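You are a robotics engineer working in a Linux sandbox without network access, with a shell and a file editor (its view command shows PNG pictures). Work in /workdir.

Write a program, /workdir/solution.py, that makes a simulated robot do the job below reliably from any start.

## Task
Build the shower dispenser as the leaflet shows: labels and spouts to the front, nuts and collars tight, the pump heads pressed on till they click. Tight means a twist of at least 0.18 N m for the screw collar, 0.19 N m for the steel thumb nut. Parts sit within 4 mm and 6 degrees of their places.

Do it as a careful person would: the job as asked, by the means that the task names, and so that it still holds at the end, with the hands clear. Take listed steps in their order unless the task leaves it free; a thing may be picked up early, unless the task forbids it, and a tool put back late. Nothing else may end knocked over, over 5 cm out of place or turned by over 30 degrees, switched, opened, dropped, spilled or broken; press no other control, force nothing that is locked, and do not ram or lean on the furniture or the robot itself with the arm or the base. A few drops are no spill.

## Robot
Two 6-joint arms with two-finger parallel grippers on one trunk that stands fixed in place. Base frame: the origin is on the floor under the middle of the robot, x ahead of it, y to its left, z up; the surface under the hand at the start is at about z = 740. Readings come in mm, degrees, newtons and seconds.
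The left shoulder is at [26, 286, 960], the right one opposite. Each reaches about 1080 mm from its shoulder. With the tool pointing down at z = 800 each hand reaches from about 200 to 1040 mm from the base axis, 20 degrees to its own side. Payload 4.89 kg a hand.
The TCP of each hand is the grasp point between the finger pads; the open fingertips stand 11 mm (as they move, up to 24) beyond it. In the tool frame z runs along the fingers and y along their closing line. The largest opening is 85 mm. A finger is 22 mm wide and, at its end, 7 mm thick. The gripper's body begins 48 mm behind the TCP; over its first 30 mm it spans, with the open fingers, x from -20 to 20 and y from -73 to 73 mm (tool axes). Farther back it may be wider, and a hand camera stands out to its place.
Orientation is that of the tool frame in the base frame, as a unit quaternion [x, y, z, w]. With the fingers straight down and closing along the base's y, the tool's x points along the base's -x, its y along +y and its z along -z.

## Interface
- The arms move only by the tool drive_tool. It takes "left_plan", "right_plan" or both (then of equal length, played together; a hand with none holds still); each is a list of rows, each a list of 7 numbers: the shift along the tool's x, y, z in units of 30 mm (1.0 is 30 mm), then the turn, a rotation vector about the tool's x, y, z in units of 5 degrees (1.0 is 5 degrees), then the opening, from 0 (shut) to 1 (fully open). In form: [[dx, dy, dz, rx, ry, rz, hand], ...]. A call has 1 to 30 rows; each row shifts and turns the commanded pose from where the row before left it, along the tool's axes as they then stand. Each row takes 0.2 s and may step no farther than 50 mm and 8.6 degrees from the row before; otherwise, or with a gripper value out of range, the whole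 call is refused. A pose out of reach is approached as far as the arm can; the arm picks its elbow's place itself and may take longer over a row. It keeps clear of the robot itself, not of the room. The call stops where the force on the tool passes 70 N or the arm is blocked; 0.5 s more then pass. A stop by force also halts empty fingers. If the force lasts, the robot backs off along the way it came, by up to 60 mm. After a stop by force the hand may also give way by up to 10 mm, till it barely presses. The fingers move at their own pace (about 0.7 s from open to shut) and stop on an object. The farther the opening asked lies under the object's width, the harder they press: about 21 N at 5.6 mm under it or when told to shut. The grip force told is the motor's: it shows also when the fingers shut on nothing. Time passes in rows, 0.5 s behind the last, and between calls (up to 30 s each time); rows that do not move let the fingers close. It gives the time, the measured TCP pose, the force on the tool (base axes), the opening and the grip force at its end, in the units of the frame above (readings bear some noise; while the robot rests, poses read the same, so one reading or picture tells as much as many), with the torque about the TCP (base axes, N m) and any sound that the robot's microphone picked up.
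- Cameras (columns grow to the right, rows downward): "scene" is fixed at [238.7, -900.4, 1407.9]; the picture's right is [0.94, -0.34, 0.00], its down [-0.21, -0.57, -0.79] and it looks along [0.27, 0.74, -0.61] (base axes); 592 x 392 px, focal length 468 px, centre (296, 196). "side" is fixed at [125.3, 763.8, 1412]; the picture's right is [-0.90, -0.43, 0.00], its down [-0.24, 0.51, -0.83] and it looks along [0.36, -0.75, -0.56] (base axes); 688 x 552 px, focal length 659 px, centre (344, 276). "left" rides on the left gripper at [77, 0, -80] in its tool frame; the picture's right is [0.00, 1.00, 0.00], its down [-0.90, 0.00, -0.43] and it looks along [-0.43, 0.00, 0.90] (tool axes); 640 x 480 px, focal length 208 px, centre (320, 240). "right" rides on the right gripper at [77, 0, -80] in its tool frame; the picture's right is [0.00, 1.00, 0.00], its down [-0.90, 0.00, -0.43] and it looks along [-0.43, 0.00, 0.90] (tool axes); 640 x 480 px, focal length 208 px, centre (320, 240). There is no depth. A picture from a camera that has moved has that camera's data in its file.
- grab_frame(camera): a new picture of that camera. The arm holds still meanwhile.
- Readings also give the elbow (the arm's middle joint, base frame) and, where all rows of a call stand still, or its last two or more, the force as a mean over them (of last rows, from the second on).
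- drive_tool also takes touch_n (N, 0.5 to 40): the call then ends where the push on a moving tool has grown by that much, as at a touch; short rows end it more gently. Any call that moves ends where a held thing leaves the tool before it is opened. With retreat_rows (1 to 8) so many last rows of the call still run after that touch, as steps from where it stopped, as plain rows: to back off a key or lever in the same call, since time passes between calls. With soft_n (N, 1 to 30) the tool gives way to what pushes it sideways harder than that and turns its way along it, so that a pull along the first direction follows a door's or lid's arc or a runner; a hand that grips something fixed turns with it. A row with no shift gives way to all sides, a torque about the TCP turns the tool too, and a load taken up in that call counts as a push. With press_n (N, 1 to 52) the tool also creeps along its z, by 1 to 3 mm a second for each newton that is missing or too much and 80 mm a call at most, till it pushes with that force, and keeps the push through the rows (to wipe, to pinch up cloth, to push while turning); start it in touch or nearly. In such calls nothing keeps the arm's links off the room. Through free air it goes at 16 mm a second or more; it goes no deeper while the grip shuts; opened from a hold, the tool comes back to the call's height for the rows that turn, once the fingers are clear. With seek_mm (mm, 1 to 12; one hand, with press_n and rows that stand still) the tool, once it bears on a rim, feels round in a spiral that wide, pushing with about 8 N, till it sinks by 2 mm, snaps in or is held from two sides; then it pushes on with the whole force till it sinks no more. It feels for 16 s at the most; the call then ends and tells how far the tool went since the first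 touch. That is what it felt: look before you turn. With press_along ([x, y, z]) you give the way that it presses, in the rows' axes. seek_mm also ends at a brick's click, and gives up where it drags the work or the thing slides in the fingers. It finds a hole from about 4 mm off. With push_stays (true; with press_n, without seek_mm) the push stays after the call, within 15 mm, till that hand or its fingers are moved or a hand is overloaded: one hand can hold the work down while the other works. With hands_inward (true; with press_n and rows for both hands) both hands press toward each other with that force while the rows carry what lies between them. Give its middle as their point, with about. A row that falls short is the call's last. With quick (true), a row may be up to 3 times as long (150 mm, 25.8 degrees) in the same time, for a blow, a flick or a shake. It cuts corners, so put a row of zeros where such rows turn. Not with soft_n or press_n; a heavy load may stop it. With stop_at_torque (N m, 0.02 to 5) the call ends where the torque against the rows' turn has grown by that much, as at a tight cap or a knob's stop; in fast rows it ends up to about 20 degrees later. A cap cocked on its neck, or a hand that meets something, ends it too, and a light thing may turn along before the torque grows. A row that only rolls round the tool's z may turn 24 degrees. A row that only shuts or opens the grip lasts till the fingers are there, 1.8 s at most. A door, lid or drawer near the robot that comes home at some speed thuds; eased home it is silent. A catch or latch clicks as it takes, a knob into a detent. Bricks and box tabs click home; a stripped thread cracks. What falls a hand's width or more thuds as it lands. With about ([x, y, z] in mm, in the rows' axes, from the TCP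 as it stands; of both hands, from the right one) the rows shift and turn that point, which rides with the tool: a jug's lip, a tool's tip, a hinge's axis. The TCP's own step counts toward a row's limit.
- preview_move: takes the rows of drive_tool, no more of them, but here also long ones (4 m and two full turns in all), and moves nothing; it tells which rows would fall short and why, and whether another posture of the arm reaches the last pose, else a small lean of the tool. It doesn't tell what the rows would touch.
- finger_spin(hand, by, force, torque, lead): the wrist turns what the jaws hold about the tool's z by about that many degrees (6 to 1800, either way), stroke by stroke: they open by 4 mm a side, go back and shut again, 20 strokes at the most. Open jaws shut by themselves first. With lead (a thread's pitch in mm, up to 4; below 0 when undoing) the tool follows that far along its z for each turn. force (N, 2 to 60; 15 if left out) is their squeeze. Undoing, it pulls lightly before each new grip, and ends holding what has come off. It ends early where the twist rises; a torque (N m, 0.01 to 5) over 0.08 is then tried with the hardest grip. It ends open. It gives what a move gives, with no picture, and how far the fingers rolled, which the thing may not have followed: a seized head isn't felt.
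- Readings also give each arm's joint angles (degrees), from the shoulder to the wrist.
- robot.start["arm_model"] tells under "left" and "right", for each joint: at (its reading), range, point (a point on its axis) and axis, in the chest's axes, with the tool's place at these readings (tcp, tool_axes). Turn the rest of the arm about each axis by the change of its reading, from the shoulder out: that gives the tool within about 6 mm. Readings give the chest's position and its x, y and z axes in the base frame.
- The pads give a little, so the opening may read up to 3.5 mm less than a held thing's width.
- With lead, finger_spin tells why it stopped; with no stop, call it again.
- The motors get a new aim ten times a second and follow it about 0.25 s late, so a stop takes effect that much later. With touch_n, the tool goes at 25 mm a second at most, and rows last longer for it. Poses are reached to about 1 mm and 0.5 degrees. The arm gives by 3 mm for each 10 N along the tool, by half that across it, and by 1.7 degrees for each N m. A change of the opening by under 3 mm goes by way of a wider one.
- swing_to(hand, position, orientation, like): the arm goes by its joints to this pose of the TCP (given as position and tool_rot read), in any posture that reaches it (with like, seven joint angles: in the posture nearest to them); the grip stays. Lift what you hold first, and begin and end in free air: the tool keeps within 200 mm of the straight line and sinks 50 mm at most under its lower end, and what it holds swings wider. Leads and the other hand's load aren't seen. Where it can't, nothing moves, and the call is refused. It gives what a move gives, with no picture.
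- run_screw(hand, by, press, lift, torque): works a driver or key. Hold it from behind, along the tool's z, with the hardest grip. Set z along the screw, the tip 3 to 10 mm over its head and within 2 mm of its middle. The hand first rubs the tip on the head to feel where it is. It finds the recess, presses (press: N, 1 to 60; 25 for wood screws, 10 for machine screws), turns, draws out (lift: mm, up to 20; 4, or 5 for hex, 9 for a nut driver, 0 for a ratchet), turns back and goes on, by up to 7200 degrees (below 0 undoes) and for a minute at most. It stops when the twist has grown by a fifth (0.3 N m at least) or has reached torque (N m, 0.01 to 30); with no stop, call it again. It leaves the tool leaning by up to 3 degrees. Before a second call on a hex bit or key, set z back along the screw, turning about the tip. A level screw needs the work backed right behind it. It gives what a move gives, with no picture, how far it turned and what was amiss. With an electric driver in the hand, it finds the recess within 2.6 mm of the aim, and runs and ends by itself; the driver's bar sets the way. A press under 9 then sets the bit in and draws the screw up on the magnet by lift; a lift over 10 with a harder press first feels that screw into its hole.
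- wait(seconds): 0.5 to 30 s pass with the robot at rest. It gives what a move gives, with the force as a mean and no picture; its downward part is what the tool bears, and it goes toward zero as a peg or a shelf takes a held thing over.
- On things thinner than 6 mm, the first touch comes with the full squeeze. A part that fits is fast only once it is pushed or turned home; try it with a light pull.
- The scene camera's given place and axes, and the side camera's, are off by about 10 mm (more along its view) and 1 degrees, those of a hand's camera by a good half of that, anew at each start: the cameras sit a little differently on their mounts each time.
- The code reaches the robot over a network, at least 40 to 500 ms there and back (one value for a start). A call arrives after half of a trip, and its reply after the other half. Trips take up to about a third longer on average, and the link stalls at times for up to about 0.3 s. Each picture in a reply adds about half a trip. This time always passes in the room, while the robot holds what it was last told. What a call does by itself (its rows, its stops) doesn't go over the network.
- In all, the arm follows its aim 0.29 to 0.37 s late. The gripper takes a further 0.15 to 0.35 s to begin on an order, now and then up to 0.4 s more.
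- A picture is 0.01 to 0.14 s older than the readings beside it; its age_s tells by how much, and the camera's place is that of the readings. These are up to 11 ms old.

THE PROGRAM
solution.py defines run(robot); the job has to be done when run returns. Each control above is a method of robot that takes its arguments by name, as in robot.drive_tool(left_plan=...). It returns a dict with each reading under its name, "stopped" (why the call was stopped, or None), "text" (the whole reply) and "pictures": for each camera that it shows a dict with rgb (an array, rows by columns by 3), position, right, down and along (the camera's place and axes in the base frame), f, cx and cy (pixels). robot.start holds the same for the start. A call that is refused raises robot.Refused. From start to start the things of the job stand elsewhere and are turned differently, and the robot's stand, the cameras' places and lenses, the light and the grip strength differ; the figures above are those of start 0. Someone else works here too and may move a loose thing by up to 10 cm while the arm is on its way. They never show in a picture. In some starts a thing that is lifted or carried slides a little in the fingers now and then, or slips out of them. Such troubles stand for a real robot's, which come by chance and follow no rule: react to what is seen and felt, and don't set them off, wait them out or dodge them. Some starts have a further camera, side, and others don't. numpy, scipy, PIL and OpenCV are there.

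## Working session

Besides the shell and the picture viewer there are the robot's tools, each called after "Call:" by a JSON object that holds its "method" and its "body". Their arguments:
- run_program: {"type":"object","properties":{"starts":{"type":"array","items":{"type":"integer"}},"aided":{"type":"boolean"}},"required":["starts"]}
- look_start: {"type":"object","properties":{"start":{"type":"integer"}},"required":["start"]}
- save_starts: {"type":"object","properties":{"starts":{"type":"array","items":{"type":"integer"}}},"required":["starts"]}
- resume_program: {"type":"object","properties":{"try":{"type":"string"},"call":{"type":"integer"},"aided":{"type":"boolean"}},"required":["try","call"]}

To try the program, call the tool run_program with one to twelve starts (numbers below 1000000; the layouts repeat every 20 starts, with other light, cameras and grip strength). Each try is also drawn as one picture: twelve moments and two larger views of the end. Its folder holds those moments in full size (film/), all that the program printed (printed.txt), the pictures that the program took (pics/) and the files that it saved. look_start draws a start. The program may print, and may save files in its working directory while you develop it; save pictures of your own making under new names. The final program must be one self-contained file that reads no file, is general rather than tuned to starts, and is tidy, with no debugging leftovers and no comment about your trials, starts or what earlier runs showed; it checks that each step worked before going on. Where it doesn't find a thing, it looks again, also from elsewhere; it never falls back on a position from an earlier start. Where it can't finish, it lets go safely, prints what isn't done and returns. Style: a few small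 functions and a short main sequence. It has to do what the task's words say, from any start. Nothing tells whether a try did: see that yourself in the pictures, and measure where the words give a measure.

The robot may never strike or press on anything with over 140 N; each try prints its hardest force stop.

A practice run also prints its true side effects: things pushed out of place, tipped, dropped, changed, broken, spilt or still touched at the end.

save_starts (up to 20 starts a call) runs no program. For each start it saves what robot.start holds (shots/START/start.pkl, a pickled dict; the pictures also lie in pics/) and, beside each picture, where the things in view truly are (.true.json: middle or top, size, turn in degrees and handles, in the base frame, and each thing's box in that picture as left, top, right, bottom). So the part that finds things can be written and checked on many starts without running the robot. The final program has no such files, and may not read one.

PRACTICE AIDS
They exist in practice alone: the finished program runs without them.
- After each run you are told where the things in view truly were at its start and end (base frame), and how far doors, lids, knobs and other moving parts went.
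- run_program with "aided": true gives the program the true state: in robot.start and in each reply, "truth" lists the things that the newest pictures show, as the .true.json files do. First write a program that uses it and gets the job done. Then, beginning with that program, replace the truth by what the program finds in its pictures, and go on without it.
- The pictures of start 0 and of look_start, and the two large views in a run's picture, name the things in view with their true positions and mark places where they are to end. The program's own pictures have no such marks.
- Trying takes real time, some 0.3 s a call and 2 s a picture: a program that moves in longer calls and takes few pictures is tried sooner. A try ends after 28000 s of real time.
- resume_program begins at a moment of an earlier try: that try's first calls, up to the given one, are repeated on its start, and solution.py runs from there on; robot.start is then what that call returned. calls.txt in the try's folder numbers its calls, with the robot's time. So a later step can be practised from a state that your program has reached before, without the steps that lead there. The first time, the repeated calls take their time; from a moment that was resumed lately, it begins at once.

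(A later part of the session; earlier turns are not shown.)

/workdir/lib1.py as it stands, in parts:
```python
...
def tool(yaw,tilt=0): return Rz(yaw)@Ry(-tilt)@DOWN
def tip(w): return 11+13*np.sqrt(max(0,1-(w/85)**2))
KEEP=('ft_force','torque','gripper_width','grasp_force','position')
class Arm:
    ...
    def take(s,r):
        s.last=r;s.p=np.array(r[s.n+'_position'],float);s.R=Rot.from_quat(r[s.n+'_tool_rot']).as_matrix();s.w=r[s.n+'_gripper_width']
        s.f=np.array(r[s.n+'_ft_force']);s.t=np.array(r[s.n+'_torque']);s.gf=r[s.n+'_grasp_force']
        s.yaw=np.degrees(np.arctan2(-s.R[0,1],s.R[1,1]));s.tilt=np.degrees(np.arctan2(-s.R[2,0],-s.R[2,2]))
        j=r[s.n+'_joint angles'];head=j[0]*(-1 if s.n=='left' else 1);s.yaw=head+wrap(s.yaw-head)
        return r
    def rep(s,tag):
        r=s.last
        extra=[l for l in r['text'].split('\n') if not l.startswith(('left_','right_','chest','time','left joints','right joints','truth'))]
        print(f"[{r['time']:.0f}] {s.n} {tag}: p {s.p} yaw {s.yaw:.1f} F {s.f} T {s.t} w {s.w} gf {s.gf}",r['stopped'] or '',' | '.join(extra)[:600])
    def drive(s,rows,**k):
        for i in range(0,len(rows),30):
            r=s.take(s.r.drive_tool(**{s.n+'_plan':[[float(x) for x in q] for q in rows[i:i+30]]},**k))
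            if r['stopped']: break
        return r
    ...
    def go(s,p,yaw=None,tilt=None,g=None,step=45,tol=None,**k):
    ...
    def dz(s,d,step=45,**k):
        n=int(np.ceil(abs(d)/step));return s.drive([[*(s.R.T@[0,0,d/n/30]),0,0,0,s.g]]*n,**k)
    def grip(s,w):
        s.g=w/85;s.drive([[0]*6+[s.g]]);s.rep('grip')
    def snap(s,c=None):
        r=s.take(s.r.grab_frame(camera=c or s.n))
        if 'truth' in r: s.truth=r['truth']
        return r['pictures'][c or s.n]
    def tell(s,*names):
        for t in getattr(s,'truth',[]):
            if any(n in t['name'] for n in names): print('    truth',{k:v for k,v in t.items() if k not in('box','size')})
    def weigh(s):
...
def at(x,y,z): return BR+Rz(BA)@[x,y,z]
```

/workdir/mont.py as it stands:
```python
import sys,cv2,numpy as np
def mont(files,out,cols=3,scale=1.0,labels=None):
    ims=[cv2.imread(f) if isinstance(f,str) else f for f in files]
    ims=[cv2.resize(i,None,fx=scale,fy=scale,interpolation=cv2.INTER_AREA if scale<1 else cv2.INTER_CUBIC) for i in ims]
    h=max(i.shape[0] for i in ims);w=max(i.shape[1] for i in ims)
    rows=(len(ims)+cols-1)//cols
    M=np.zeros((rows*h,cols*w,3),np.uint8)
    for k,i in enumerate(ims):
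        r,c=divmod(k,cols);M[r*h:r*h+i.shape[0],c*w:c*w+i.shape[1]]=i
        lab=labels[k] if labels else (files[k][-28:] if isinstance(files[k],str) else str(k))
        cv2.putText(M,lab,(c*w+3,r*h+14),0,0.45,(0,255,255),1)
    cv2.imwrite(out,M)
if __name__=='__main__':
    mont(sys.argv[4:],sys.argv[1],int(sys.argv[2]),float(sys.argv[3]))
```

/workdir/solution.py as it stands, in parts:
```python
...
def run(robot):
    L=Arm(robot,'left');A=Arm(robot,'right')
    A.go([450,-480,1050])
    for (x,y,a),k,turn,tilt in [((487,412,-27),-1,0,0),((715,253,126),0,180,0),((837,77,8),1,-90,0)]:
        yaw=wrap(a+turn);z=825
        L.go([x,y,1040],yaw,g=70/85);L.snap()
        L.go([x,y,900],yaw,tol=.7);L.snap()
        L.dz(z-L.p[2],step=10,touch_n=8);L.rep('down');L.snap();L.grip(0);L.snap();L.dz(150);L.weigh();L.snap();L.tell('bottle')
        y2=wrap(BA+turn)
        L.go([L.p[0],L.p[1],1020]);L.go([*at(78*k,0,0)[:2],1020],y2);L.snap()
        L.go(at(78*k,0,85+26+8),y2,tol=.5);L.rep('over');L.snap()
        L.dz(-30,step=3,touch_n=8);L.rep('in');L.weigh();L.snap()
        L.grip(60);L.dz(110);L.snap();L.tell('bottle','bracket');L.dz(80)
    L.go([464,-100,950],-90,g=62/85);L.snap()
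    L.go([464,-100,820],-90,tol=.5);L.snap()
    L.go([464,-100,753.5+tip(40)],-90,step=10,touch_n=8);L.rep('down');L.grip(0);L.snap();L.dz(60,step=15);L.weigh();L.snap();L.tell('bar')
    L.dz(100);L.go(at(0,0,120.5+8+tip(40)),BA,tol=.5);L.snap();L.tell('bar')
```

Call:
{"method": "run_program", "body": {"starts": [0], "aided": true}}

```text
start 0: the program crashed; ended at 4 s after 3 calls; force stops 0; side effects: none; picture: runs/006_start0/film.png
truly, at the start (base frame, mm): dispenser bracket middle [574.0, -76.0, 799.0], turned -100.0 degrees; orange shampoo bottle middle [487.0, 412.0, 796.0], turned -27.0 degrees; pump middle [599.0, -340.0, 809.0], turned -90.0 degrees; cream conditioner bottle middle [715.0, 253.0, 796.0], turned 126.0 degrees; pump middle [599.0, -400.0, 809.0], turned -90.0 degrees; green body wash bottle middle [837.0, 77.0, 796.0], turned 8.0 degrees; pump middle [599.0, -460.0, 809.0], turned -90.0 degrees; lock bar middle [464.0, -100.0, 756.0], turned -90.0 degrees; screw collar middle [422.0, -319.0, 749.0], turned -62.0 degrees; pump head middle [427.0, 134.0, 750.0], turned -89.0 degrees; screw collar middle [544.0, -436.0, 749.0], turned -85.0 degrees; pump head middle [476.0, 184.0, 750.0], turned -110.0 degrees; screw collar middle [456.0, -501.0, 749.0], turned -122.0 degrees; pump head middle [497.0, 254.0, 750.0], turned -75.0 degrees; steel thumb nut middle [524.0, 130.0, 747.0], turned -73.0 degrees; steel thumb nut middle [557.0, 234.0, 747.0], turned 7.0 degrees
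truly, at the end (base frame, mm): dispenser bracket middle [574.0, -76.0, 799.0], turned -100.0 degrees; orange shampoo bottle middle [487.0, 412.0, 796.0], turned -27.0 degrees; pump middle [599.0, -340.0, 809.0], turned -90.0 degrees; cream conditioner bottle middle [715.0, 253.0, 796.0], turned 126.0 degrees; pump middle [599.0, -400.0, 809.0], turned -90.0 degrees; green body wash bottle middle [837.0, 77.0, 796.0], turned 8.0 degrees; pump middle [599.0, -460.0, 809.0], turned -90.0 degrees; lock bar middle [464.0, -100.0, 756.0], turned -90.0 degrees; screw collar middle [422.0, -319.0, 749.0], turned -62.0 degrees; pump head middle [427.0, 134.0, 750.0], turned -89.0 degrees; screw collar middle [544.0, -436.0, 749.0], turned -85.0 degrees; pump head middle [476.0, 184.0, 750.0], turned -110.0 degrees; screw collar middle [456.0, -501.0, 749.0], turned -122.0 degrees; pump head middle [497.0, 254.0, 750.0], turned -75.0 degrees; steel thumb nut middle [524.0, 130.0, 747.0], turned -73.0 degrees; steel thumb nut middle [557.0, 234.0, 747.0], turned 7.0 degrees
Traceback (most recent call last):
  File "solution.py", line 63, in run
    L.go([x,y,1040],yaw,g=70/85);L.snap()
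                                 ~~~~~~^^
  File "solution.py", line 48, in snap
    r=s.take(s.r.grab_frame(camera=c or s.n))
  File "solution.py", line 14, in take
    s.last=r;s.p=np.array(r[s.n+'_position'],float);s.R=Rot.from_quat(r[s.n+'_tool_rot']).as_matrix();s.w=r[s.n+'_gripper_width']
                          ~^^^^^^^^^^^^^^^^^
KeyError: 'left_position'
```

```bash
cd /workdir; cat runs/006_start0/printed.txt | cut -c1-330; tail -3 runs/006_start0/calls.txt
```

```text
Traceback (most recent call last):
  File "solution.py", line 63, in run
    L.go([x,y,1040],yaw,g=70/85);L.snap()
                                 ~~~~~~^^
  File "solution.py", line 48, in snap
    r=s.take(s.r.grab_frame(camera=c or s.n))
  File "solution.py", line 14, in take
    s.last=r;s.p=np.array(r[s.n+'_position'],float);s.R=Rot.from_quat(r[s.n+'_tool_rot']).as_matrix();s.w=r[s.n+'_gripper_width']
                          ~^^^^^^^^^^^^^^^^^
KeyError: 'left_position'
1 1.9 s drive_tool
2 4.1 s drive_tool
3 4.1 s grab_frame
```

```bash
cd /workdir; sed -i 's/r=s.take(s.r.grab_frame(camera=c or s.n))/r=s.r.grab_frame(camera=c or s.n)/' lib1.py solution.py; sed -i 's/y2=wrap(BA+turn)/y2=BA+turn/' solution.py
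cat > pr.sh <<'E'
#!/bin/bash
d=$(ls -d runs/*/ | tail -1); echo $d; cut -c1-${1:-330} $d/printed.txt; tail -1 $d/calls.txt; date
E
chmod +x pr.sh
```

```text
(no output)
```

Call:
{"method": "run_program", "body": {"starts": [0], "aided": true}}

```text
start 0: the program ran to its end; ended at 132 s after 109 calls; force stops 0; side effects: sd bar is still touched; picture: runs/007_start0/film.png
truly, at the start (base frame, mm): dispenser bracket middle [574.0, -76.0, 799.0], turned -100.0 degrees; orange shampoo bottle middle [487.0, 412.0, 796.0], turned -27.0 degrees; pump middle [599.0, -340.0, 809.0], turned -90.0 degrees; cream conditioner bottle middle [715.0, 253.0, 796.0], turned 126.0 degrees; pump middle [599.0, -400.0, 809.0], turned -90.0 degrees; green body wash bottle middle [837.0, 77.0, 796.0], turned 8.0 degrees; pump middle [599.0, -460.0, 809.0], turned -90.0 degrees; lock bar middle [464.0, -100.0, 756.0], turned -90.0 degrees; screw collar middle [422.0, -319.0, 749.0], turned -62.0 degrees; pump head middle [427.0, 134.0, 750.0], turned -89.0 degrees; screw collar middle [544.0, -436.0, 749.0], turned -85.0 degrees; pump head middle [476.0, 184.0, 750.0], turned -110.0 degrees; screw collar middle [456.0, -501.0, 749.0], turned -122.0 degrees; pump head middle [497.0, 254.0, 750.0], turned -75.0 degrees; steel thumb nut middle [524.0, 130.0, 747.0], turned -73.0 degrees; steel thumb nut middle [557.0, 234.0, 747.0], turned 7.0 degrees
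truly, at the end (base frame, mm): dispenser bracket middle [574.0, -76.0, 799.0], turned -100.0 degrees; orange shampoo bottle middle [585.0, 2.0, 804.0], turned -100.0 degrees; pump middle [599.0, -340.0, 809.0], turned -90.0 degrees; cream conditioner bottle middle [571.0, -74.0, 804.0], turned -100.0 degrees; pump middle [599.0, -400.0, 809.0], turned -90.0 degrees; green body wash bottle middle [559.0, -152.0, 804.0], turned -100.0 degrees; pump middle [599.0, -460.0, 809.0], turned -90.0 degrees; lock bar middle [572.0, -74.0, 872.0], turned -100.0 degrees; screw collar middle [422.0, -319.0, 749.0], turned -62.0 degrees; pump head middle [427.0, 134.0, 750.0], turned -89.0 degrees; screw collar middle [544.0, -436.0, 749.0], turned -85.0 degrees; pump head middle [476.0, 184.0, 750.0], turned -110.0 degrees; screw collar middle [456.0, -501.0, 749.0], turned -122.0 degrees; pump head middle [497.0, 254.0, 750.0], turned -75.0 degrees; steel thumb nut middle [524.0, 130.0, 747.0], turned -73.0 degrees; steel thumb nut middle [557.0, 234.0, 747.0], turned 7.0 degrees
 0.02 -0.03  0.02] w 70.2 gf 0.2  
[88] left grip: p [837.1  77.7 825.8] yaw -82.1 F [-0.7 -0.2 -0.7] T [-0.02  0.03 -0.02] w 49.8 gf 20.2  
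[92] left weigh: p [834.8  80.9 977.6] yaw -82.1 F [ 0.7 -0.2 -0.1] T [-0.01  0.   -0.01] w 49.8 gf 21.1  
    truth {'name': 'orange shampoo bottle', 'centre': [585.0, 2.0, 804.0], 'yaw': -100.0, 'tilt': 0, 'foot_top_z': [748.0, 861.0]}
    truth {'name': 'cream conditioner bottle', 'centre': [571.0, -74.0, 804.0], 'yaw': -100.0, 'tilt': 0, 'foot_top_z': [748.0, 861.0]}
    truth {'name': 'green body wash bottle', 'centre': [835.0, 80.0, 948.0], 'yaw': 8.0, 'tilt': 0, 'foot_top_z': [892.0, 1005.0]}
[99] left over: p [ 558.6 -152.3  859.3] yaw -190.0 F [ 0.   0.5 -0.5] T [ 0.03 -0.02  0.  ] w 49.8 gf 21.2  
[102] left in: p [ 559.8 -151.9  834.1] yaw -190.0 F [ 1.5 -0.3  0.4] T [0.01 0.01 0.01] w 49.8 gf 21.4 stopped in row 10 (left hand): the force on the tool changed by as much as was asked; the commanded pose now lies on the row's line, as far along as the tool got stopped in row 10 (left hand): the force on the tool changed by as much as was asked; the commanded pose now lies on the row's line, as far along as the tool got
[104] left weigh: p [ 559.7 -151.9  834.1] yaw -190.0 F [0.8 0.6 0.5] T [ 0.04  0.01 -0.02] w 49.8 gf 20.4  
[105] left grip: p [ 559.7 -151.9  834.1] yaw -190.0 F [-0.3  0.2 -0.4] T [0.02 0.03 0.  ] w 59.8 gf 0.0  
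    truth {'name': 'dispenser bracket', 'centre': [574.0, -76.0, 799.0], 'yaw': -100.0, 'tilt': 0, 'foot_top_z': [740.0, 857.0]}
    truth {'name': 'orange shampoo bottle', 'centre': [585.0, 2.0, 804.0], 'yaw': -100.0, 'tilt': 0, 'foot_top_z': [748.0, 861.0]}
    truth {'name': 'cream conditioner bottle', 'centre': [571.0, -74.0, 804.0], 'yaw': -100.0, 'tilt': 0, 'foot_top_z': [748.0, 861.0]}
    truth {'name': 'green body wash bottle', 'centre': [559.0, -152.0, 804.0], 'yaw': -100.0, 'tilt': 0, 'foot_top_z': [748.0, 861.0]}
[122] left down: p [ 462.6 -101.3  774.7] yaw -89.7 F [ 0.1  0.2 -0.4] T [ 0.    0.02 -0.03] w 62.1 gf 0.0  
[124] left grip: p [ 462.6 -101.3  774.8] yaw -89.7 F [ 0.2  0.  -0.2] T [ 0.03 -0.03  0.01] w 39.9 gf 20.9  
[128] left weigh: p [ 464.6 -100.7  837.4] yaw -89.7 F [-0.4  0.3 -1.6] T [ 0.03  0.01 -0.01] w 39.9 gf 20.7  
    truth {'name': 'lock bar', 'centre': [465.0, -99.0, 819.0], 'yaw': -90.0, 'tilt': 0, 'foot_top_z': [815.0, 823.0]}
    truth {'name': 'lock bar', 'centre': [572.0, -74.0, 872.0], 'yaw': -100.0, 'tilt': 1, 'foot_top_z': [868.0, 877.0]}
```

```bash
cd /workdir; ./pr.sh
```

```text
runs/007_start0/
[12] left down: p [487.5 412.2 826.5] yaw -27.0 F [ 0.   0.  -0.2] T [-0.01 -0.01  0.01] w 70.4 gf 0.1  
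[14] left grip: p [487.6 412.3 826.7] yaw -27.0 F [ 0.   0.1 -0.4] T [0.   0.02 0.  ] w 49.8 gf 20.4  
[18] left weigh: p [486.6 411.2 974.8] yaw -27.0 F [-0.2  0.9 -0.7] T [-0.01  0.01  0.01] w 49.8 gf 20.5  
    truth {'name': 'orange shampoo bottle', 'centre': [486.0, 411.0, 945.0], 'yaw': -27.0, 'tilt': 0, 'foot_top_z': [888.0, 1001.0]}
    truth {'name': 'cream conditioner bottle', 'centre': [715.0, 253.0, 796.0], 'yaw': 126.0, 'tilt': 0, 'foot_top_z': [740.0, 853.0]}
    truth {'name': 'green body wash bottle', 'centre': [837.0, 77.0, 796.0], 'yaw': 8.0, 'tilt': 0, 'foot_top_z': [740.0, 853.0]}
[25] left over: p [585.5   1.9 859. ] yaw -99.8 F [ 0.   0.  -0.2] T [ 0.01 -0.02 -0.01] w 49.8 gf 20.5  
[28] left in: p [584.5   1.  834.6] yaw -99.8 F [-1.  -0.1  5. ] T [-0.02  0.08  0.02] w 49.8 gf 20.4  
[30] left weigh: p [584.6   1.1 834.6] yaw -99.8 F [ 0.2 -0.8  5.1] T [-0.04  0.08 -0.01] w 49.8 gf 21.0  
[32] left grip: p [584.5   1.1 834.6] yaw -99.8 F [0.3 0.2 0.3] T [ 0.    0.01 -0.03] w 60.3 gf 0.1  
    truth {'name': 'dispenser bracket', 'centre': [574.0, -76.0, 799.0], 'yaw': -100.0, 'tilt': 0, 'foot_top_z': [740.0, 857.0]}
    truth {'name': 'orange shampoo bottle', 'centre': [585.0, 2.0, 804.0], 'yaw': -100.0, 'tilt': 0, 'foot_top_z': [748.0, 861.0]}
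    truth {'name': 'cream conditioner bottle', 'centre': [715.0, 253.0, 796.0], 'yaw': 126.0, 'tilt': 0, 'foot_top_z': [740.0, 853.0]}
    truth {'name': 'green body wash bottle', 'centre': [837.0, 77.0, 796.0], 'yaw': 8.0, 'tilt': 0, 'foot_top_z': [740.0, 853.0]}
[43] left down: p [714.2 253.8 825.5] yaw -54.1 F [ 0.3  0.3 -1.5] T [ 0.01 -0.01 -0.01] w 70.5 gf 0.0  
[45] left grip: p [714.2 253.9 825.4] yaw -54.1 F [0.  0.3 0.8] T [0.   0.02 0.  ] w 49.9 gf 20.7  
[49] left weigh: p [715.3 252.2 977.5] yaw -54.1 F [ 0.   0.7 -0.7] T [-0.02  0.    0.01] w 49.9 gf 20.4  
    truth {'name': 'orange shampoo bottle', 'centre': [585.0, 2.0, 804.0], 'yaw': -100.0, 'tilt': 0, 'foot_top_z': [748.0, 861.0]}
    truth {'name': 'cream conditioner bottle', 'centre': [716.0, 252.0, 949.0], 'yaw': 126.0, 'tilt': 0, 'foot_top_z': [893.0, 1006.0]}
    truth {'name': 'green body wash bottle', 'centre': [837.0, 77.0, 796.0], 'yaw': 8.0, 'tilt': 0, 'foot_top_z': [740.0, 853.0]}
[63] left over: p [571.7 -75.7 859.4] yaw 80.0 F [ 0.1  0.3 -1.2] T [-0.02 -0.02 -0.02] w 49.9 gf 20.5  
[66] left in: p [570.8 -75.2 833.2] yaw 80.0 F [-0.2  0.1  1.2] T [0.02 0.04 0.01] w 49.9 gf 20.5 stopped in row 10 (left hand): the force on the tool changed by as much as was asked; the commanded pose now lies on the row's line, as far along as the tool got stopped in row 10 (left hand): the force on the tool changed by as muc
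[68] left weigh: p [570.9 -75.2 833.2] yaw 80.0 F [ 0.5 -0.1  0.9] T [0.05 0.05 0.  ] w 49.9 gf 20.2  
[70] left grip: p [570.5 -75.1 833.2] yaw 80.0 F [-0.3 -0.2  0.3] T [ 0.03 -0.01  0.  ] w 60.4 gf 0.1  
    truth {'name': 'dispenser bracket', 'centre': [574.0, -76.0, 799.0], 'yaw': -100.0, 'tilt': 0, 'foot_top_z': [740.0, 857.0]}
    truth {'name': 'orange shampoo bottle', 'centre': [585.0, 2.0, 804.0], 'yaw': -100.0, 'tilt': 0, 'foot_top_z': [748.0, 861.0]}
    truth {'name': 'cream conditioner bottle', 'centre': [571.0, -74.0, 804.0], 'yaw': -100.0, 'tilt': 0, 'foot_top_z': [748.0, 861.0]}
    truth {'name': 'green body wash bottle', 'centre': [837.0, 77.0, 796.0], 'yaw': 8.0, 'tilt': 0, 'foot_top_z': [740.0, 853.0]}
[85] left down: p [837.1  77.8 825.6] yaw -82.1 F [ 1.   0.9 -0.2] T [ 0.02 -0.03  0.02] w 70.2 gf 0.2  
[88] left grip: p [837.1  77.7 825.8] yaw -82.1 F [-0.7 -0.2 -0.7] T [-0.02  0.03 -0.02] w 49.8 gf 20.2  
[92] left weigh: p [834.8  80.9 977.6] yaw -82.1 F [ 0.7 -0.2 -0.1] T [-0.01  0.   -0.01] w 49.8 gf 21.1  
    truth {'name': 'orange shampoo bottle', 'centre': [585.0, 2.0, 804.0], 'yaw': -100.0, 'tilt': 0, 'foot_top_z': [748.0, 861.0]}
    truth {'name': 'cream conditioner bottle', 'centre': [571.0, -74.0, 804.0], 'yaw': -100.0, 'tilt': 0, 'foot_top_z': [748.0, 861.0]}
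    truth {'name': 'green body wash bottle', 'centre': [835.0, 80.0, 948.0], 'yaw': 8.0, 'tilt': 0, 'foot_top_z': [892.0, 1005.0]}
[99] left over: p [ 558.6 -152.3  859.3] yaw -190.0 F [ 0.   0.5 -0.5] T [ 0.03 -0.02  0.  ] w 49.8 gf 21.2  
[102] left in: p [ 559.8 -151.9  834.1] yaw -190.0 F [ 1.5 -0.3  0.4] T [0.01 0.01 0.01] w 49.8 gf 21.4 stopped in row 10 (left hand): the force on the tool changed by as much as was asked; the commanded pose now lies on the row's line, as far along as the tool got stopped in row 10 (left hand): the force on the tool changed by 
[104] left weigh: p [ 559.7 -151.9  834.1] yaw -190.0 F [0.8 0.6 0.5] T [ 0.04  0.01 -0.02] w 49.8 gf 20.4  
[105] left grip: p [ 559.7 -151.9  834.1] yaw -190.0 F [-0.3  0.2 -0.4] T [0.02 0.03 0.  ] w 59.8 gf 0.0  
    truth {'name': 'dispenser bracket', 'centre': [574.0, -76.0, 799.0], 'yaw': -100.0, 'tilt': 0, 'foot_top_z': [740.0, 857.0]}
    truth {'name': 'orange shampoo bottle', 'centre': [585.0, 2.0, 804.0], 'yaw': -100.0, 'tilt': 0, 'foot_top_z': [748.0, 861.0]}
    truth {'name': 'cream conditioner bottle', 'centre': [571.0, -74.0, 804.0], 'yaw': -100.0, 'tilt': 0, 'foot_top_z': [748.0, 861.0]}
    truth {'name': 'green body wash bottle', 'centre': [559.0, -152.0, 804.0], 'yaw': -100.0, 'tilt': 0, 'foot_top_z': [748.0, 861.0]}
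[122] left down: p [ 462.6 -101.3  774.7] yaw -89.7 F [ 0.1  0.2 -0.4] T [ 0.    0.02 -0.03] w 62.1 gf 0.0  
[124] left grip: p [ 462.6 -101.3  774.8] yaw -89.7 F [ 0.2  0.  -0.2] T [ 0.03 -0.03  0.01] w 39.9 gf 20.9  
[128] left weigh: p [ 464.6 -100.7  837.4] yaw -89.7 F [-0.4  0.3 -1.6] T [ 0.03  0.01 -0.01] w 39.9 gf 20.7  
    truth {'name': 'lock bar', 'centre': [465.0, -99.0, 819.0], 'yaw': -90.0, 'tilt': 0, 'foot_top_z': [815.0, 823.0]}
    truth {'name': 'lock bar', 'centre': [572.0, -74.0, 872.0], 'yaw': -100.0, 'tilt': 1, 'foot_top_z': [868.0, 877.0]}
109 132.1 s grab_frame
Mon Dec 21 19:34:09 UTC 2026
```

```bash
cd /workdir; python3 - <<'E'
import glob
from mont import mont
fs=sorted(glob.glob('runs/007_start0/pics/*left.png'))[1:]
print(len(fs))
mont([fs[i] for i in (1,2,4,6,8,15,20,26,-4,-3,-2,-1)],'v/a.png',4,.75)
E
```

```text
32
```

View /workdir/v/a.png

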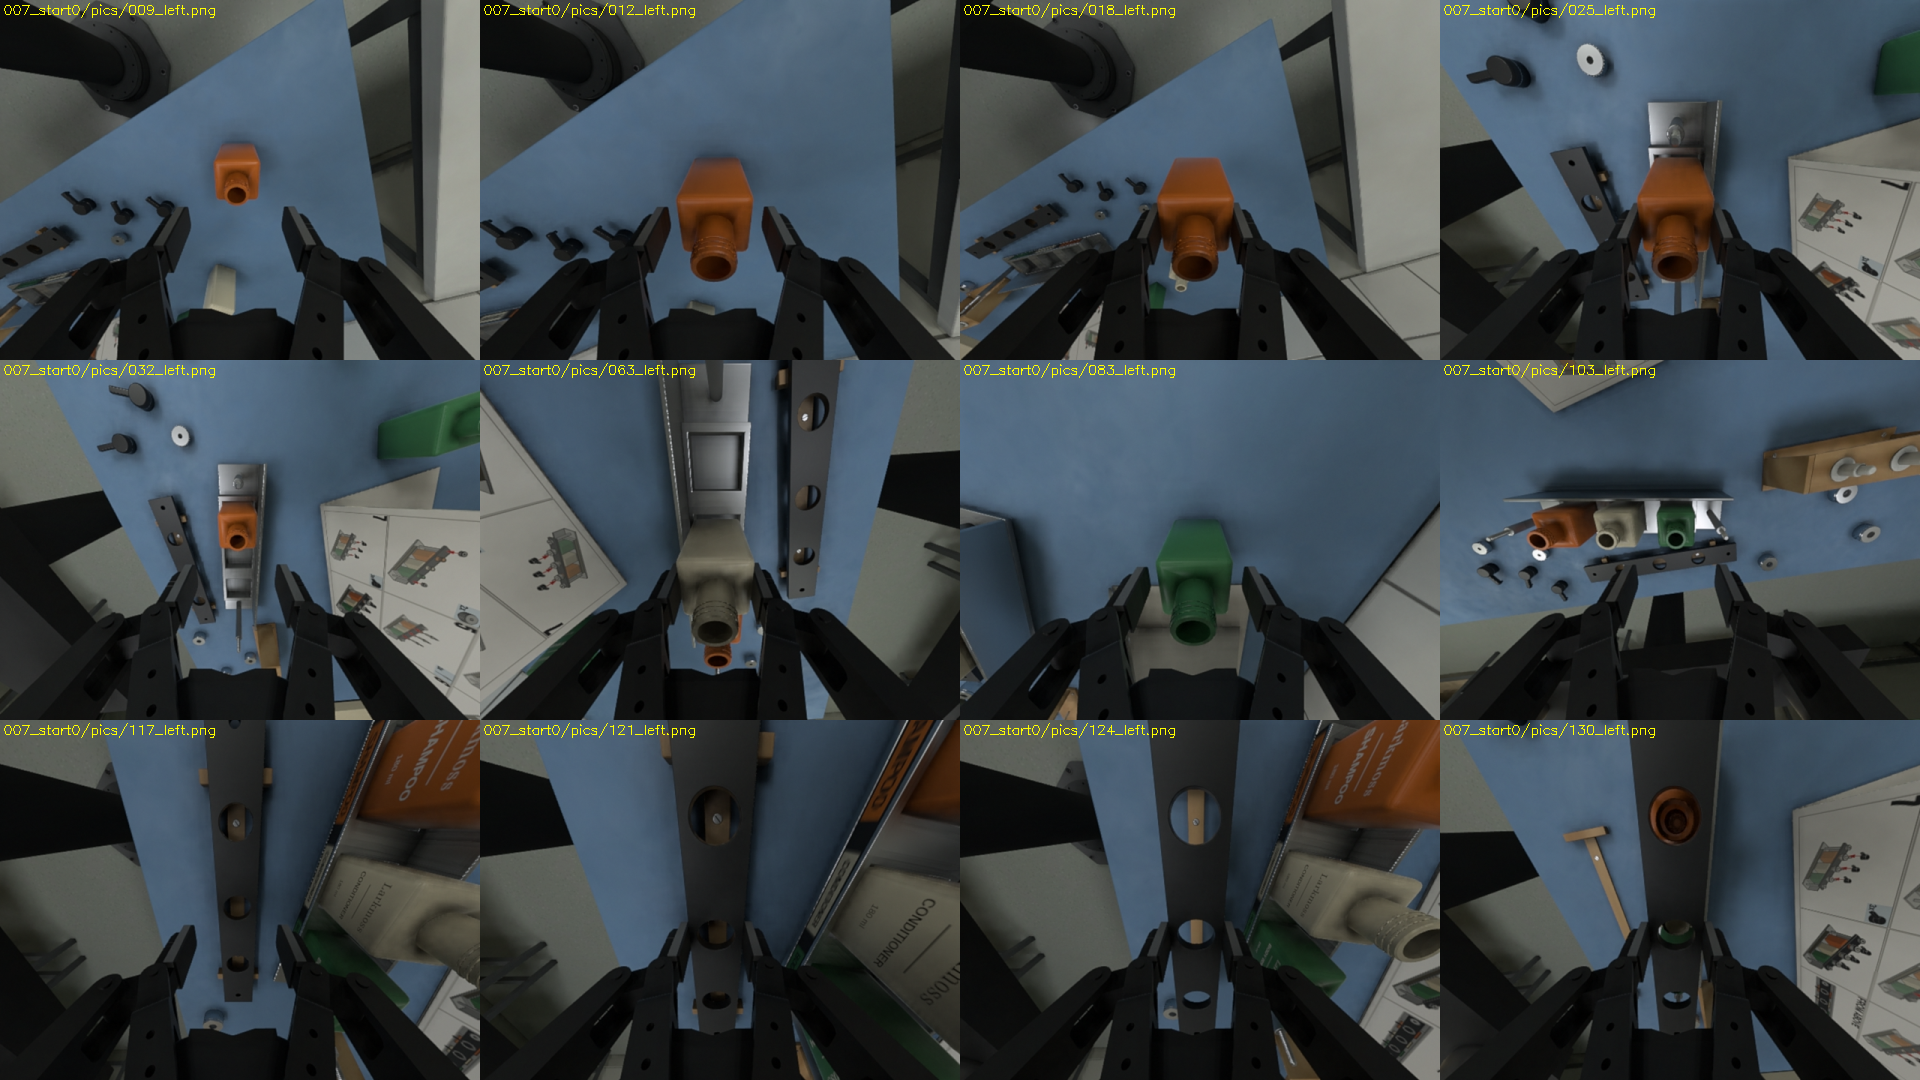

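```bash
cd /workdir; python3 - <<'E'
s=open('lib1.py').read()
s=s.replace("def tip(w): return 11+13*np.sqrt(max(0,1-(w/85)**2))","def tip(w): return 11+.92*(np.sqrt(57.15**2-(w/2-4.93)**2)-43.05)")
s=s.replace("r['stopped'] or '',' | '.join(extra)[:600])","' | '.join(extra)[:600].replace('the force on the tool changed by as much as was asked; the commanded pose now lies on the row\\'s line, as far along as the tool got','TOUCH'))")
s=s.replace("print('    truth',{k:v for k,v in t.items() if k not in('box','size')})","print('    truth',*[v for k,v in t.items() if k not in('box','size')])")
open('lib1.py','w').write(s)
E
cat lib1.py > solution.py; cat >> solution.py <<'E'
def run(robot):
    print(robot.start.keys())
    robot.start=robot.wait(seconds=.5)
    L=Arm(robot,'left');A=Arm(robot,'right')
    L.rep('start')
    for i in range(14):
        r=L.dz(-3,step=1.5,touch_n=4);L.rep('dn')
        if r['stopped'] or L.f[2]>4: break
    L.snap();L.tell('bar','bracket')
    if L.p[2]>860:
        L.drive([[0]*6+[0]]*3,press_n=10,seek_mm=3);L.rep('seek');L.snap();L.tell('bar','bracket')
    L.grip(55);L.dz(100);L.snap();L.tell('bar','bracket','bottle')
    for (x,y),k in (((523.8,129.8),-1),):
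        L.go([L.p[0],L.p[1],950]);L.go([x,y,950],0,g=45/85);L.go([x,y,800],0,tol=.5);L.snap()
        L.go([x,y,742.5+tip(25)],step=10,touch_n=8);L.rep('dn');L.grip(0);L.snap();L.dz(150);L.snap();L.tell('nut')
        L.go(at(137*k,0,170),0);L.go(at(137*k,0,117.5+2.5+tip(25)+5),0,tol=.4);L.rep('over');L.snap();L.tell('nut')
        L.dz(-16,step=2,touch_n=3);L.rep('touch');L.snap();L.tell('nut')
E
```

```text
(no output)
```

Call:
{"method": "resume_program", "body": {"try": "007_start0", "call": 109, "aided": true}}

```text
start 0: the program ran to its end; ended at 169 s after 35 calls; force stops 0; side effects: sd nut0 is still touched; picture: runs/008_start0/film.png
truly, at the start (base frame, mm): dispenser bracket middle [574.0, -76.0, 799.0], turned -100.0 degrees; orange shampoo bottle middle [487.0, 412.0, 796.0], turned -27.0 degrees; pump middle [599.0, -340.0, 809.0], turned -90.0 degrees; cream conditioner bottle middle [715.0, 253.0, 796.0], turned 126.0 degrees; pump middle [599.0, -400.0, 809.0], turned -90.0 degrees; green body wash bottle middle [837.0, 77.0, 796.0], turned 8.0 degrees; pump middle [599.0, -460.0, 809.0], turned -90.0 degrees; lock bar middle [464.0, -100.0, 756.0], turned -90.0 degrees; screw collar middle [422.0, -319.0, 749.0], turned -62.0 degrees; pump head middle [427.0, 134.0, 750.0], turned -89.0 degrees; screw collar middle [544.0, -436.0, 749.0], turned -85.0 degrees; pump head middle [476.0, 184.0, 750.0], turned -110.0 degrees; screw collar middle [456.0, -501.0, 749.0], turned -122.0 degrees; pump head middle [497.0, 254.0, 750.0], turned -75.0 degrees; steel thumb nut middle [524.0, 130.0, 747.0], turned -73.0 degrees; steel thumb nut middle [557.0, 234.0, 747.0], turned 7.0 degrees
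truly, at the end (base frame, mm): dispenser bracket middle [574.0, -76.0, 799.0], turned -100.0 degrees; orange shampoo bottle middle [585.0, 2.0, 804.0], turned -100.0 degrees; pump middle [599.0, -340.0, 809.0], turned -90.0 degrees; cream conditioner bottle middle [572.0, -74.0, 804.0], turned -100.0 degrees; pump middle [599.0, -400.0, 809.0], turned -90.0 degrees; green body wash bottle middle [559.0, -152.0, 804.0], turned -100.0 degrees; pump middle [599.0, -460.0, 809.0], turned -90.0 degrees; lock bar middle [573.0, -76.0, 837.0], turned -100.0 degrees; screw collar middle [422.0, -319.0, 749.0], turned -62.0 degrees; pump head middle [427.0, 134.0, 750.0], turned -89.0 degrees; screw collar middle [544.0, -436.0, 749.0], turned -85.0 degrees; pump head middle [476.0, 184.0, 750.0], turned -110.0 degrees; screw collar middle [456.0, -501.0, 749.0], turned -122.0 degrees; pump head middle [497.0, 254.0, 750.0], turned -75.0 degrees; steel thumb nut middle [597.0, 58.0, 864.0], turned -67.0 degrees; steel thumb nut middle [557.0, 234.0, 747.0], turned 7.0 degrees
] yaw -99.8 F [-0.1 -0.5 -0.8] T [0.01 0.   0.01] w 39.9 gf 20.5 
[138] left dn: p [571.4 -75.8 877.7] yaw -99.8 F [ 0.2  0.1 -0.9] T [ 0.02 -0.06  0.02] w 39.9 gf 20.9 
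[140] left dn: p [572.4 -76.4 874.2] yaw -99.8 F [ 0.3  0.2 -1.7] T [0.01 0.   0.  ] w 39.9 gf 20.7 
[141] left dn: p [572.2 -76.3 870.6] yaw -99.8 F [ 0.3 -0.4 -1. ] T [0.02 0.02 0.01] w 39.9 gf 20.5 
[142] left dn: p [572.1 -76.3 867.7] yaw -99.8 F [ 0.2  0.6 -1.2] T [ 0.    0.   -0.01] w 39.9 gf 20.5 
[143] left dn: p [572.2 -76.3 864.6] yaw -99.8 F [ 0.  -0.2 -0.8] T [0. 0. 0.] w 39.9 gf 21.4 
[144] left dn: p [571.2 -76.  861.6] yaw -99.8 F [-0.5 -0.5 -0.7] T [-0.01 -0.02  0.  ] w 39.9 gf 21.0 
[145] left dn: p [571.  -77.2 858.6] yaw -99.8 F [-0.1  1.2 -1.5] T [ 0.02 -0.01 -0.01] w 39.9 gf 20.7 
[146] left dn: p [572.6 -77.9 856.3] yaw -99.9 F [-0.6  0.6 -0.2] T [-0.12  0.03 -0.02] w 39.9 gf 20.6 
[147] left dn: p [572.6 -77.9 856.3] yaw -99.9 F [-0.1  0.3 -0.1] T [-0.03  0.02 -0.06] w 39.9 gf 20.8 stopped in row 2 (left hand): TOUCH
    truth dispenser bracket [574.0, -76.0, 799.0] -100.0 0 [740.0, 857.0]
    truth lock bar [573.0, -76.0, 838.0] -100.0 0 [833.0, 842.0]
[149] left grip: p [572.6 -77.9 856.3] yaw -99.9 F [-0.3 -0.7  0.3] T [-0.04 -0.03  0.02] w 55.4 gf 0.2 
    truth dispenser bracket [574.0, -76.0, 799.0] -100.0 0 [740.0, 857.0]
    truth orange shampoo bottle [585.0, 2.0, 804.0] -100.0 0 [748.0, 861.0]
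    truth cream conditioner bottle [572.0, -74.0, 804.0] -100.0 0 [748.0, 861.0]
    truth green body wash bottle [559.0, -152.0, 804.0] -100.0 0 [748.0, 861.0]
    truth lock bar [573.0, -76.0, 837.0] -100.0 0 [833.0, 841.0]
[160] left dn: p [523.  129.2 763.7] yaw 0.0 F [ 0.2  0.7 -0.3] T [-0.03 -0.01  0.  ] w 45.5 gf 0.1 
[162] left grip: p [523.  129.1 763.9] yaw 0.0 F [0.1 0.1 0.7] T [-0.03 -0.01  0.  ] w 23.1 gf 21.0 
    truth steel thumb nut [523.0, 132.0, 897.0] -67.0 0 [890.0, 905.0]
    truth steel thumb nut [557.0, 234.0, 747.0] 7.0 0 [740.0, 754.0]
[167] left over: p [595.2  59.5 887.4] yaw 0.1 F [0.2 0.6 0.1] T [0.02 0.01 0.02] w 23.1 gf 20.4 
    truth steel thumb nut [596.0, 60.0, 870.0] -67.0 0 [863.0, 877.0]
    truth steel thumb nut [557.0, 234.0, 747.0] 7.0 0 [740.0, 754.0]
[169] left touch: p [596.3  57.9 881.5] yaw 0.1 F [-0.8  0.2  0.3] T [-0.01 -0.03  0.  ] w 23.1 gf 20.6 stopped in row 5 (left hand): TOUCH
    truth steel thumb nut [597.0, 58.0, 864.0] -67.0 0 [857.0, 872.0]
    truth steel thumb nut [557.0, 234.0, 747.0] 7.0 0 [740.0, 754.0]
```

```bash
cd /workdir; ./pr.sh 500
```

```text
runs/008_start0/
dict_keys(['stopped', 'text', 'time', 'left_position', 'left_tool_rot', 'left_ft_force', 'left_torque', 'left_gripper_width', 'left_grasp_force', 'left_joint angles', 'left_elbow', 'right_position', 'right_tool_rot', 'right_ft_force', 'right_torque', 'right_gripper_width', 'right_grasp_force', 'right_joint angles', 'right_elbow', 'chest position', 'chest axes', 'taken', 'truth', 'pictures', 'arm_model'])
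[133] left start: p [572.3 -75.5 891.8] yaw -99.8 F [ 0.1 -0.2 -1.2] T [-0.01 -0.01  0.  ] w 39.9 gf 20.9 
[134] left dn: p [572.1 -76.2 889.3] yaw -99.8 F [ 0.3  0.1 -0.9] T [0.02 0.03 0.01] w 39.9 gf 21.0 
[135] left dn: p [571.7 -77.1 885.3] yaw -99.8 F [ 0.6  0.3 -1.6] T [0.   0.02 0.06] w 39.9 gf 21.1 
[136] left dn: p [571.9 -76.2 883. ] yaw -99.8 F [-0.1  0.4 -1.3] T [ 0.02 -0.02 -0.01] w 39.9 gf 20.6 
[137] left dn: p [572.1 -76.  880.7] yaw -99.8 F [-0.1 -0.5 -0.8] T [0.01 0.   0.01] w 39.9 gf 20.5 
[138] left dn: p [571.4 -75.8 877.7] yaw -99.8 F [ 0.2  0.1 -0.9] T [ 0.02 -0.06  0.02] w 39.9 gf 20.9 
[140] left dn: p [572.4 -76.4 874.2] yaw -99.8 F [ 0.3  0.2 -1.7] T [0.01 0.   0.  ] w 39.9 gf 20.7 
[141] left dn: p [572.2 -76.3 870.6] yaw -99.8 F [ 0.3 -0.4 -1. ] T [0.02 0.02 0.01] w 39.9 gf 20.5 
[142] left dn: p [572.1 -76.3 867.7] yaw -99.8 F [ 0.2  0.6 -1.2] T [ 0.    0.   -0.01] w 39.9 gf 20.5 
[143] left dn: p [572.2 -76.3 864.6] yaw -99.8 F [ 0.  -0.2 -0.8] T [0. 0. 0.] w 39.9 gf 21.4 
[144] left dn: p [571.2 -76.  861.6] yaw -99.8 F [-0.5 -0.5 -0.7] T [-0.01 -0.02  0.  ] w 39.9 gf 21.0 
[145] left dn: p [571.  -77.2 858.6] yaw -99.8 F [-0.1  1.2 -1.5] T [ 0.02 -0.01 -0.01] w 39.9 gf 20.7 
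[146] left dn: p [572.6 -77.9 856.3] yaw -99.9 F [-0.6  0.6 -0.2] T [-0.12  0.03 -0.02] w 39.9 gf 20.6 
[147] left dn: p [572.6 -77.9 856.3] yaw -99.9 F [-0.1  0.3 -0.1] T [-0.03  0.02 -0.06] w 39.9 gf 20.8 stopped in row 2 (left hand): TOUCH
    truth dispenser bracket [574.0, -76.0, 799.0] -100.0 0 [740.0, 857.0]
    truth lock bar [573.0, -76.0, 838.0] -100.0 0 [833.0, 842.0]
[149] left grip: p [572.6 -77.9 856.3] yaw -99.9 F [-0.3 -0.7  0.3] T [-0.04 -0.03  0.02] w 55.4 gf 0.2 
    truth dispenser bracket [574.0, -76.0, 799.0] -100.0 0 [740.0, 857.0]
    truth orange shampoo bottle [585.0, 2.0, 804.0] -100.0 0 [748.0, 861.0]
    truth cream conditioner bottle [572.0, -74.0, 804.0] -100.0 0 [748.0, 861.0]
    truth green body wash bottle [559.0, -152.0, 804.0] -100.0 0 [748.0, 861.0]
    truth lock bar [573.0, -76.0, 837.0] -100.0 0 [833.0, 841.0]
[160] left dn: p [523.  129.2 763.7] yaw 0.0 F [ 0.2  0.7 -0.3] T [-0.03 -0.01  0.  ] w 45.5 gf 0.1 
[162] left grip: p [523.  129.1 763.9] yaw 0.0 F [0.1 0.1 0.7] T [-0.03 -0.01  0.  ] w 23.1 gf 21.0 
    truth steel thumb nut [523.0, 132.0, 897.0] -67.0 0 [890.0, 905.0]
    truth steel thumb nut [557.0, 234.0, 747.0] 7.0 0 [740.0, 754.0]
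[167] left over: p [595.2  59.5 887.4] yaw 0.1 F [0.2 0.6 0.1] T [0.02 0.01 0.02] w 23.1 gf 20.4 
    truth steel thumb nut [596.0, 60.0, 870.0] -67.0 0 [863.0, 877.0]
    truth steel thumb nut [557.0, 234.0, 747.0] 7.0 0 [740.0, 754.0]
[169] left touch: p [596.3  57.9 881.5] yaw 0.1 F [-0.8  0.2  0.3] T [-0.01 -0.03  0.  ] w 23.1 gf 20.6 stopped in row 5 (left hand): TOUCH
    truth steel thumb nut [597.0, 58.0, 864.0] -67.0 0 [857.0, 872.0]
    truth steel thumb nut [557.0, 234.0, 747.0] 7.0 0 [740.0, 754.0]
144 168.9 s grab_frame
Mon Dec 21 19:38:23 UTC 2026
```

```bash
cd /workdir; cat lib1.py > solution.py; cat >> solution.py <<'E'
def run(robot):
    robot.start=robot.wait(seconds=.5)
    L=Arm(robot,'left');A=Arm(robot,'right')
    L.rep('start');print(at(-137,0,0))
    L.drive([[0]*6+[0]]*3,press_n=6,seek_mm=3);L.rep('seek');L.snap();L.tell('nut','bracket')
    for i in range(6):
        L.take(robot.finger_spin(hand='left',by=720,force=15,torque=.3,lead=1.0));L.rep('spin');L.snap();L.tell('nut','bracket')
E
```

```text
(no output)
```

Call:
{"method": "resume_program", "body": {"try": "008_start0", "call": 144, "aided": true}}

```text
start 0: the program ran to its end; ended at 405 s after 15 calls; force stops 0; side effects: none; picture: runs/009_start0/film.png
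truly, at the start (base frame, mm): dispenser bracket middle [574.0, -76.0, 799.0], turned -100.0 degrees; orange shampoo bottle middle [487.0, 412.0, 796.0], turned -27.0 degrees; pump middle [599.0, -340.0, 809.0], turned -90.0 degrees; cream conditioner bottle middle [715.0, 253.0, 796.0], turned 126.0 degrees; pump middle [599.0, -400.0, 809.0], turned -90.0 degrees; green body wash bottle middle [837.0, 77.0, 796.0], turned 8.0 degrees; pump middle [599.0, -460.0, 809.0], turned -90.0 degrees; lock bar middle [464.0, -100.0, 756.0], turned -90.0 degrees; screw collar middle [422.0, -319.0, 749.0], turned -62.0 degrees; pump head middle [427.0, 134.0, 750.0], turned -89.0 degrees; screw collar middle [544.0, -436.0, 749.0], turned -85.0 degrees; pump head middle [476.0, 184.0, 750.0], turned -110.0 degrees; screw collar middle [456.0, -501.0, 749.0], turned -122.0 degrees; pump head middle [497.0, 254.0, 750.0], turned -75.0 degrees; steel thumb nut middle [524.0, 130.0, 747.0], turned -73.0 degrees; steel thumb nut middle [557.0, 234.0, 747.0], turned 7.0 degrees
truly, at the end (base frame, mm): dispenser bracket middle [574.0, -75.0, 799.0], turned -100.0 degrees; orange shampoo bottle middle [584.0, 2.0, 804.0], turned -100.0 degrees; pump middle [599.0, -340.0, 809.0], turned -90.0 degrees; cream conditioner bottle middle [571.0, -74.0, 804.0], turned -100.0 degrees; pump middle [599.0, -400.0, 809.0], turned -90.0 degrees; green body wash bottle middle [559.0, -152.0, 804.0], turned -100.0 degrees; pump middle [599.0, -460.0, 809.0], turned -90.0 degrees; lock bar middle [572.0, -76.0, 837.0], turned -100.0 degrees; screw collar middle [422.0, -319.0, 749.0], turned -62.0 degrees; pump head middle [427.0, 134.0, 750.0], turned -89.0 degrees; screw collar middle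 [544.0, -436.0, 749.0], turned -85.0 degrees; pump head middle [476.0, 184.0, 750.0], turned -110.0 degrees; screw collar middle [456.0, -501.0, 749.0], turned -122.0 degrees; pump head middle [497.0, 254.0, 750.0], turned -75.0 degrees; steel thumb nut middle [595.0, 60.0, 848.0], turned -96.0 degrees; steel thumb nut middle [557.0, 234.0, 747.0], turned 7.0 degrees
e
    truth dispenser bracket [574.0, -75.0, 799.0] -100.0 0 [740.0, 857.0]
    truth steel thumb nut [596.0, 60.0, 854.0] -68.0 0 [847.0, 861.0]
    truth steel thumb nut [557.0, 234.0, 747.0] 7.0 0 [740.0, 754.0]
[226] left spin: p [595.8  60.  869.3] yaw -0.5 F [ 0.4 -0.3  0.4] T [ 0.   -0.01  0.02] w 35.5 gf 0.2 fingers rolled: 720.0 | strokes: 6
    truth dispenser bracket [574.0, -75.0, 799.0] -100.0 0 [740.0, 857.0]
    truth steel thumb nut [596.0, 60.0, 852.0] -68.0 0 [845.0, 859.0]
    truth steel thumb nut [557.0, 234.0, 747.0] 7.0 0 [740.0, 754.0]
[277] left spin: p [595.7  60.1 866.4] yaw -0.7 F [ 0.7  0.5 -0.5] T [ 0.02 -0.06  0.02] w 35.5 gf 0.0 fingers rolled: 720.0 | strokes: 6
    truth dispenser bracket [574.0, -75.0, 799.0] -100.0 0 [740.0, 857.0]
    truth steel thumb nut [596.0, 60.0, 850.0] -68.0 0 [843.0, 857.0]
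    truth steel thumb nut [557.0, 234.0, 747.0] 7.0 0 [740.0, 754.0]
[329] left spin: p [595.6  60.4 865.9] yaw -0.1 F [0.4 0.3 0. ] T [-0.01  0.01  0.02] w 35.5 gf 0.1 fingers rolled: 720.0 | strokes: 6
    truth dispenser bracket [574.0, -75.0, 799.0] -100.0 0 [740.0, 857.0]
    truth steel thumb nut [595.0, 60.0, 848.0] -67.0 0 [841.0, 855.0]
    truth steel thumb nut [557.0, 234.0, 747.0] 7.0 0 [740.0, 754.0]
[342] left spin: p [595.7  60.2 865.7] yaw -24.8 F [0.1 0.8 0.3] T [0.01 0.01 0.02] w 35.5 gf 0.1 fingers rolled: 9.0 | strokes: 2 | stopped: the twist at the wrist rose to the torque asked for
    truth dispenser bracket [574.0, -75.0, 799.0] -100.0 0 [740.0, 857.0]
    truth steel thumb nut [595.0, 60.0, 848.0] -92.0 0 [841.0, 855.0]
    truth steel thumb nut [557.0, 234.0, 747.0] 7.0 0 [740.0, 754.0]
[375] left spin: p [595.6  60.1 865.6] yaw -29.8 F [ 0.3 -0.5 -0.5] T [0.   0.02 0.02] w 35.5 gf 0.0 fingers rolled: 152.0 | strokes: 5 | stopped: the twist at the wrist rose to the torque asked for
    truth dispenser bracket [574.0, -75.0, 799.0] -100.0 0 [740.0, 857.0]
    truth steel thumb nut [595.0, 60.0, 848.0] -94.0 0 [841.0, 855.0]
    truth steel thumb nut [557.0, 234.0, 747.0] 7.0 0 [740.0, 754.0]
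[405] left spin: p [594.9  60.2 865.9] yaw -120.3 F [ 0.3 -0.5 -0.4] T [-0.02 -0.02  0.  ] w 35.2 gf 0.0 fingers rolled: 266.0 | strokes: 4 | stopped: the twist at the wrist rose to the torque asked for
    truth dispenser bracket [574.0, -75.0, 799.0] -100.0 0 [740.0, 857.0]
    truth steel thumb nut [595.0, 60.0, 848.0] -96.0 0 [841.0, 855.0]
    truth steel thumb nut [557.0, 234.0, 747.0] 7.0 0 [740.0, 754.0]
```

```bash
cd /workdir; ./pr.sh 700 | grep -v '557.0, 234'
```

```text
runs/009_start0/
[169] left start: p [597.4  58.1 881.7] yaw -0.3 F [-0.5  0.4  0.9] T [ 0.01  0.02 -0.04] w 23.1 gf 20.3 
[595.31870139  59.70088209 740.        ]
[175] left seek: p [594.6  60.1 871.7] yaw -0.3 F [0.  0.6 0.8] T [ 0.    0.01 -0.01] w 23.1 gf 20.5 the left tool went since the first touch: [-2.9, 1.8, -10.0] | stopped in row 3 (left hand): it sank and bears again, or is held from two sides; the commanded pose is now the measured one
    truth dispenser bracket [574.0, -75.0, 799.0] -100.0 0 [740.0, 857.0]
    truth steel thumb nut [596.0, 60.0, 854.0] -68.0 0 [847.0, 861.0]
[226] left spin: p [595.8  60.  869.3] yaw -0.5 F [ 0.4 -0.3  0.4] T [ 0.   -0.01  0.02] w 35.5 gf 0.2 fingers rolled: 720.0 | strokes: 6
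    truth dispenser bracket [574.0, -75.0, 799.0] -100.0 0 [740.0, 857.0]
    truth steel thumb nut [596.0, 60.0, 852.0] -68.0 0 [845.0, 859.0]
[277] left spin: p [595.7  60.1 866.4] yaw -0.7 F [ 0.7  0.5 -0.5] T [ 0.02 -0.06  0.02] w 35.5 gf 0.0 fingers rolled: 720.0 | strokes: 6
    truth dispenser bracket [574.0, -75.0, 799.0] -100.0 0 [740.0, 857.0]
    truth steel thumb nut [596.0, 60.0, 850.0] -68.0 0 [843.0, 857.0]
[329] left spin: p [595.6  60.4 865.9] yaw -0.1 F [0.4 0.3 0. ] T [-0.01  0.01  0.02] w 35.5 gf 0.1 fingers rolled: 720.0 | strokes: 6
    truth dispenser bracket [574.0, -75.0, 799.0] -100.0 0 [740.0, 857.0]
    truth steel thumb nut [595.0, 60.0, 848.0] -67.0 0 [841.0, 855.0]
[342] left spin: p [595.7  60.2 865.7] yaw -24.8 F [0.1 0.8 0.3] T [0.01 0.01 0.02] w 35.5 gf 0.1 fingers rolled: 9.0 | strokes: 2 | stopped: the twist at the wrist rose to the torque asked for
    truth dispenser bracket [574.0, -75.0, 799.0] -100.0 0 [740.0, 857.0]
    truth steel thumb nut [595.0, 60.0, 848.0] -92.0 0 [841.0, 855.0]
[375] left spin: p [595.6  60.1 865.6] yaw -29.8 F [ 0.3 -0.5 -0.5] T [0.   0.02 0.02] w 35.5 gf 0.0 fingers rolled: 152.0 | strokes: 5 | stopped: the twist at the wrist rose to the torque asked for
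    truth dispenser bracket [574.0, -75.0, 799.0] -100.0 0 [740.0, 857.0]
    truth steel thumb nut [595.0, 60.0, 848.0] -94.0 0 [841.0, 855.0]
[405] left spin: p [594.9  60.2 865.9] yaw -120.3 F [ 0.3 -0.5 -0.4] T [-0.02 -0.02  0.  ] w 35.2 gf 0.0 fingers rolled: 266.0 | strokes: 4 | stopped: the twist at the wrist rose to the torque asked for
    truth dispenser bracket [574.0, -75.0, 799.0] -100.0 0 [740.0, 857.0]
    truth steel thumb nut [595.0, 60.0, 848.0] -96.0 0 [841.0, 855.0]
159 405.2 s grab_frame
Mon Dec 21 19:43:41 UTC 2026
```

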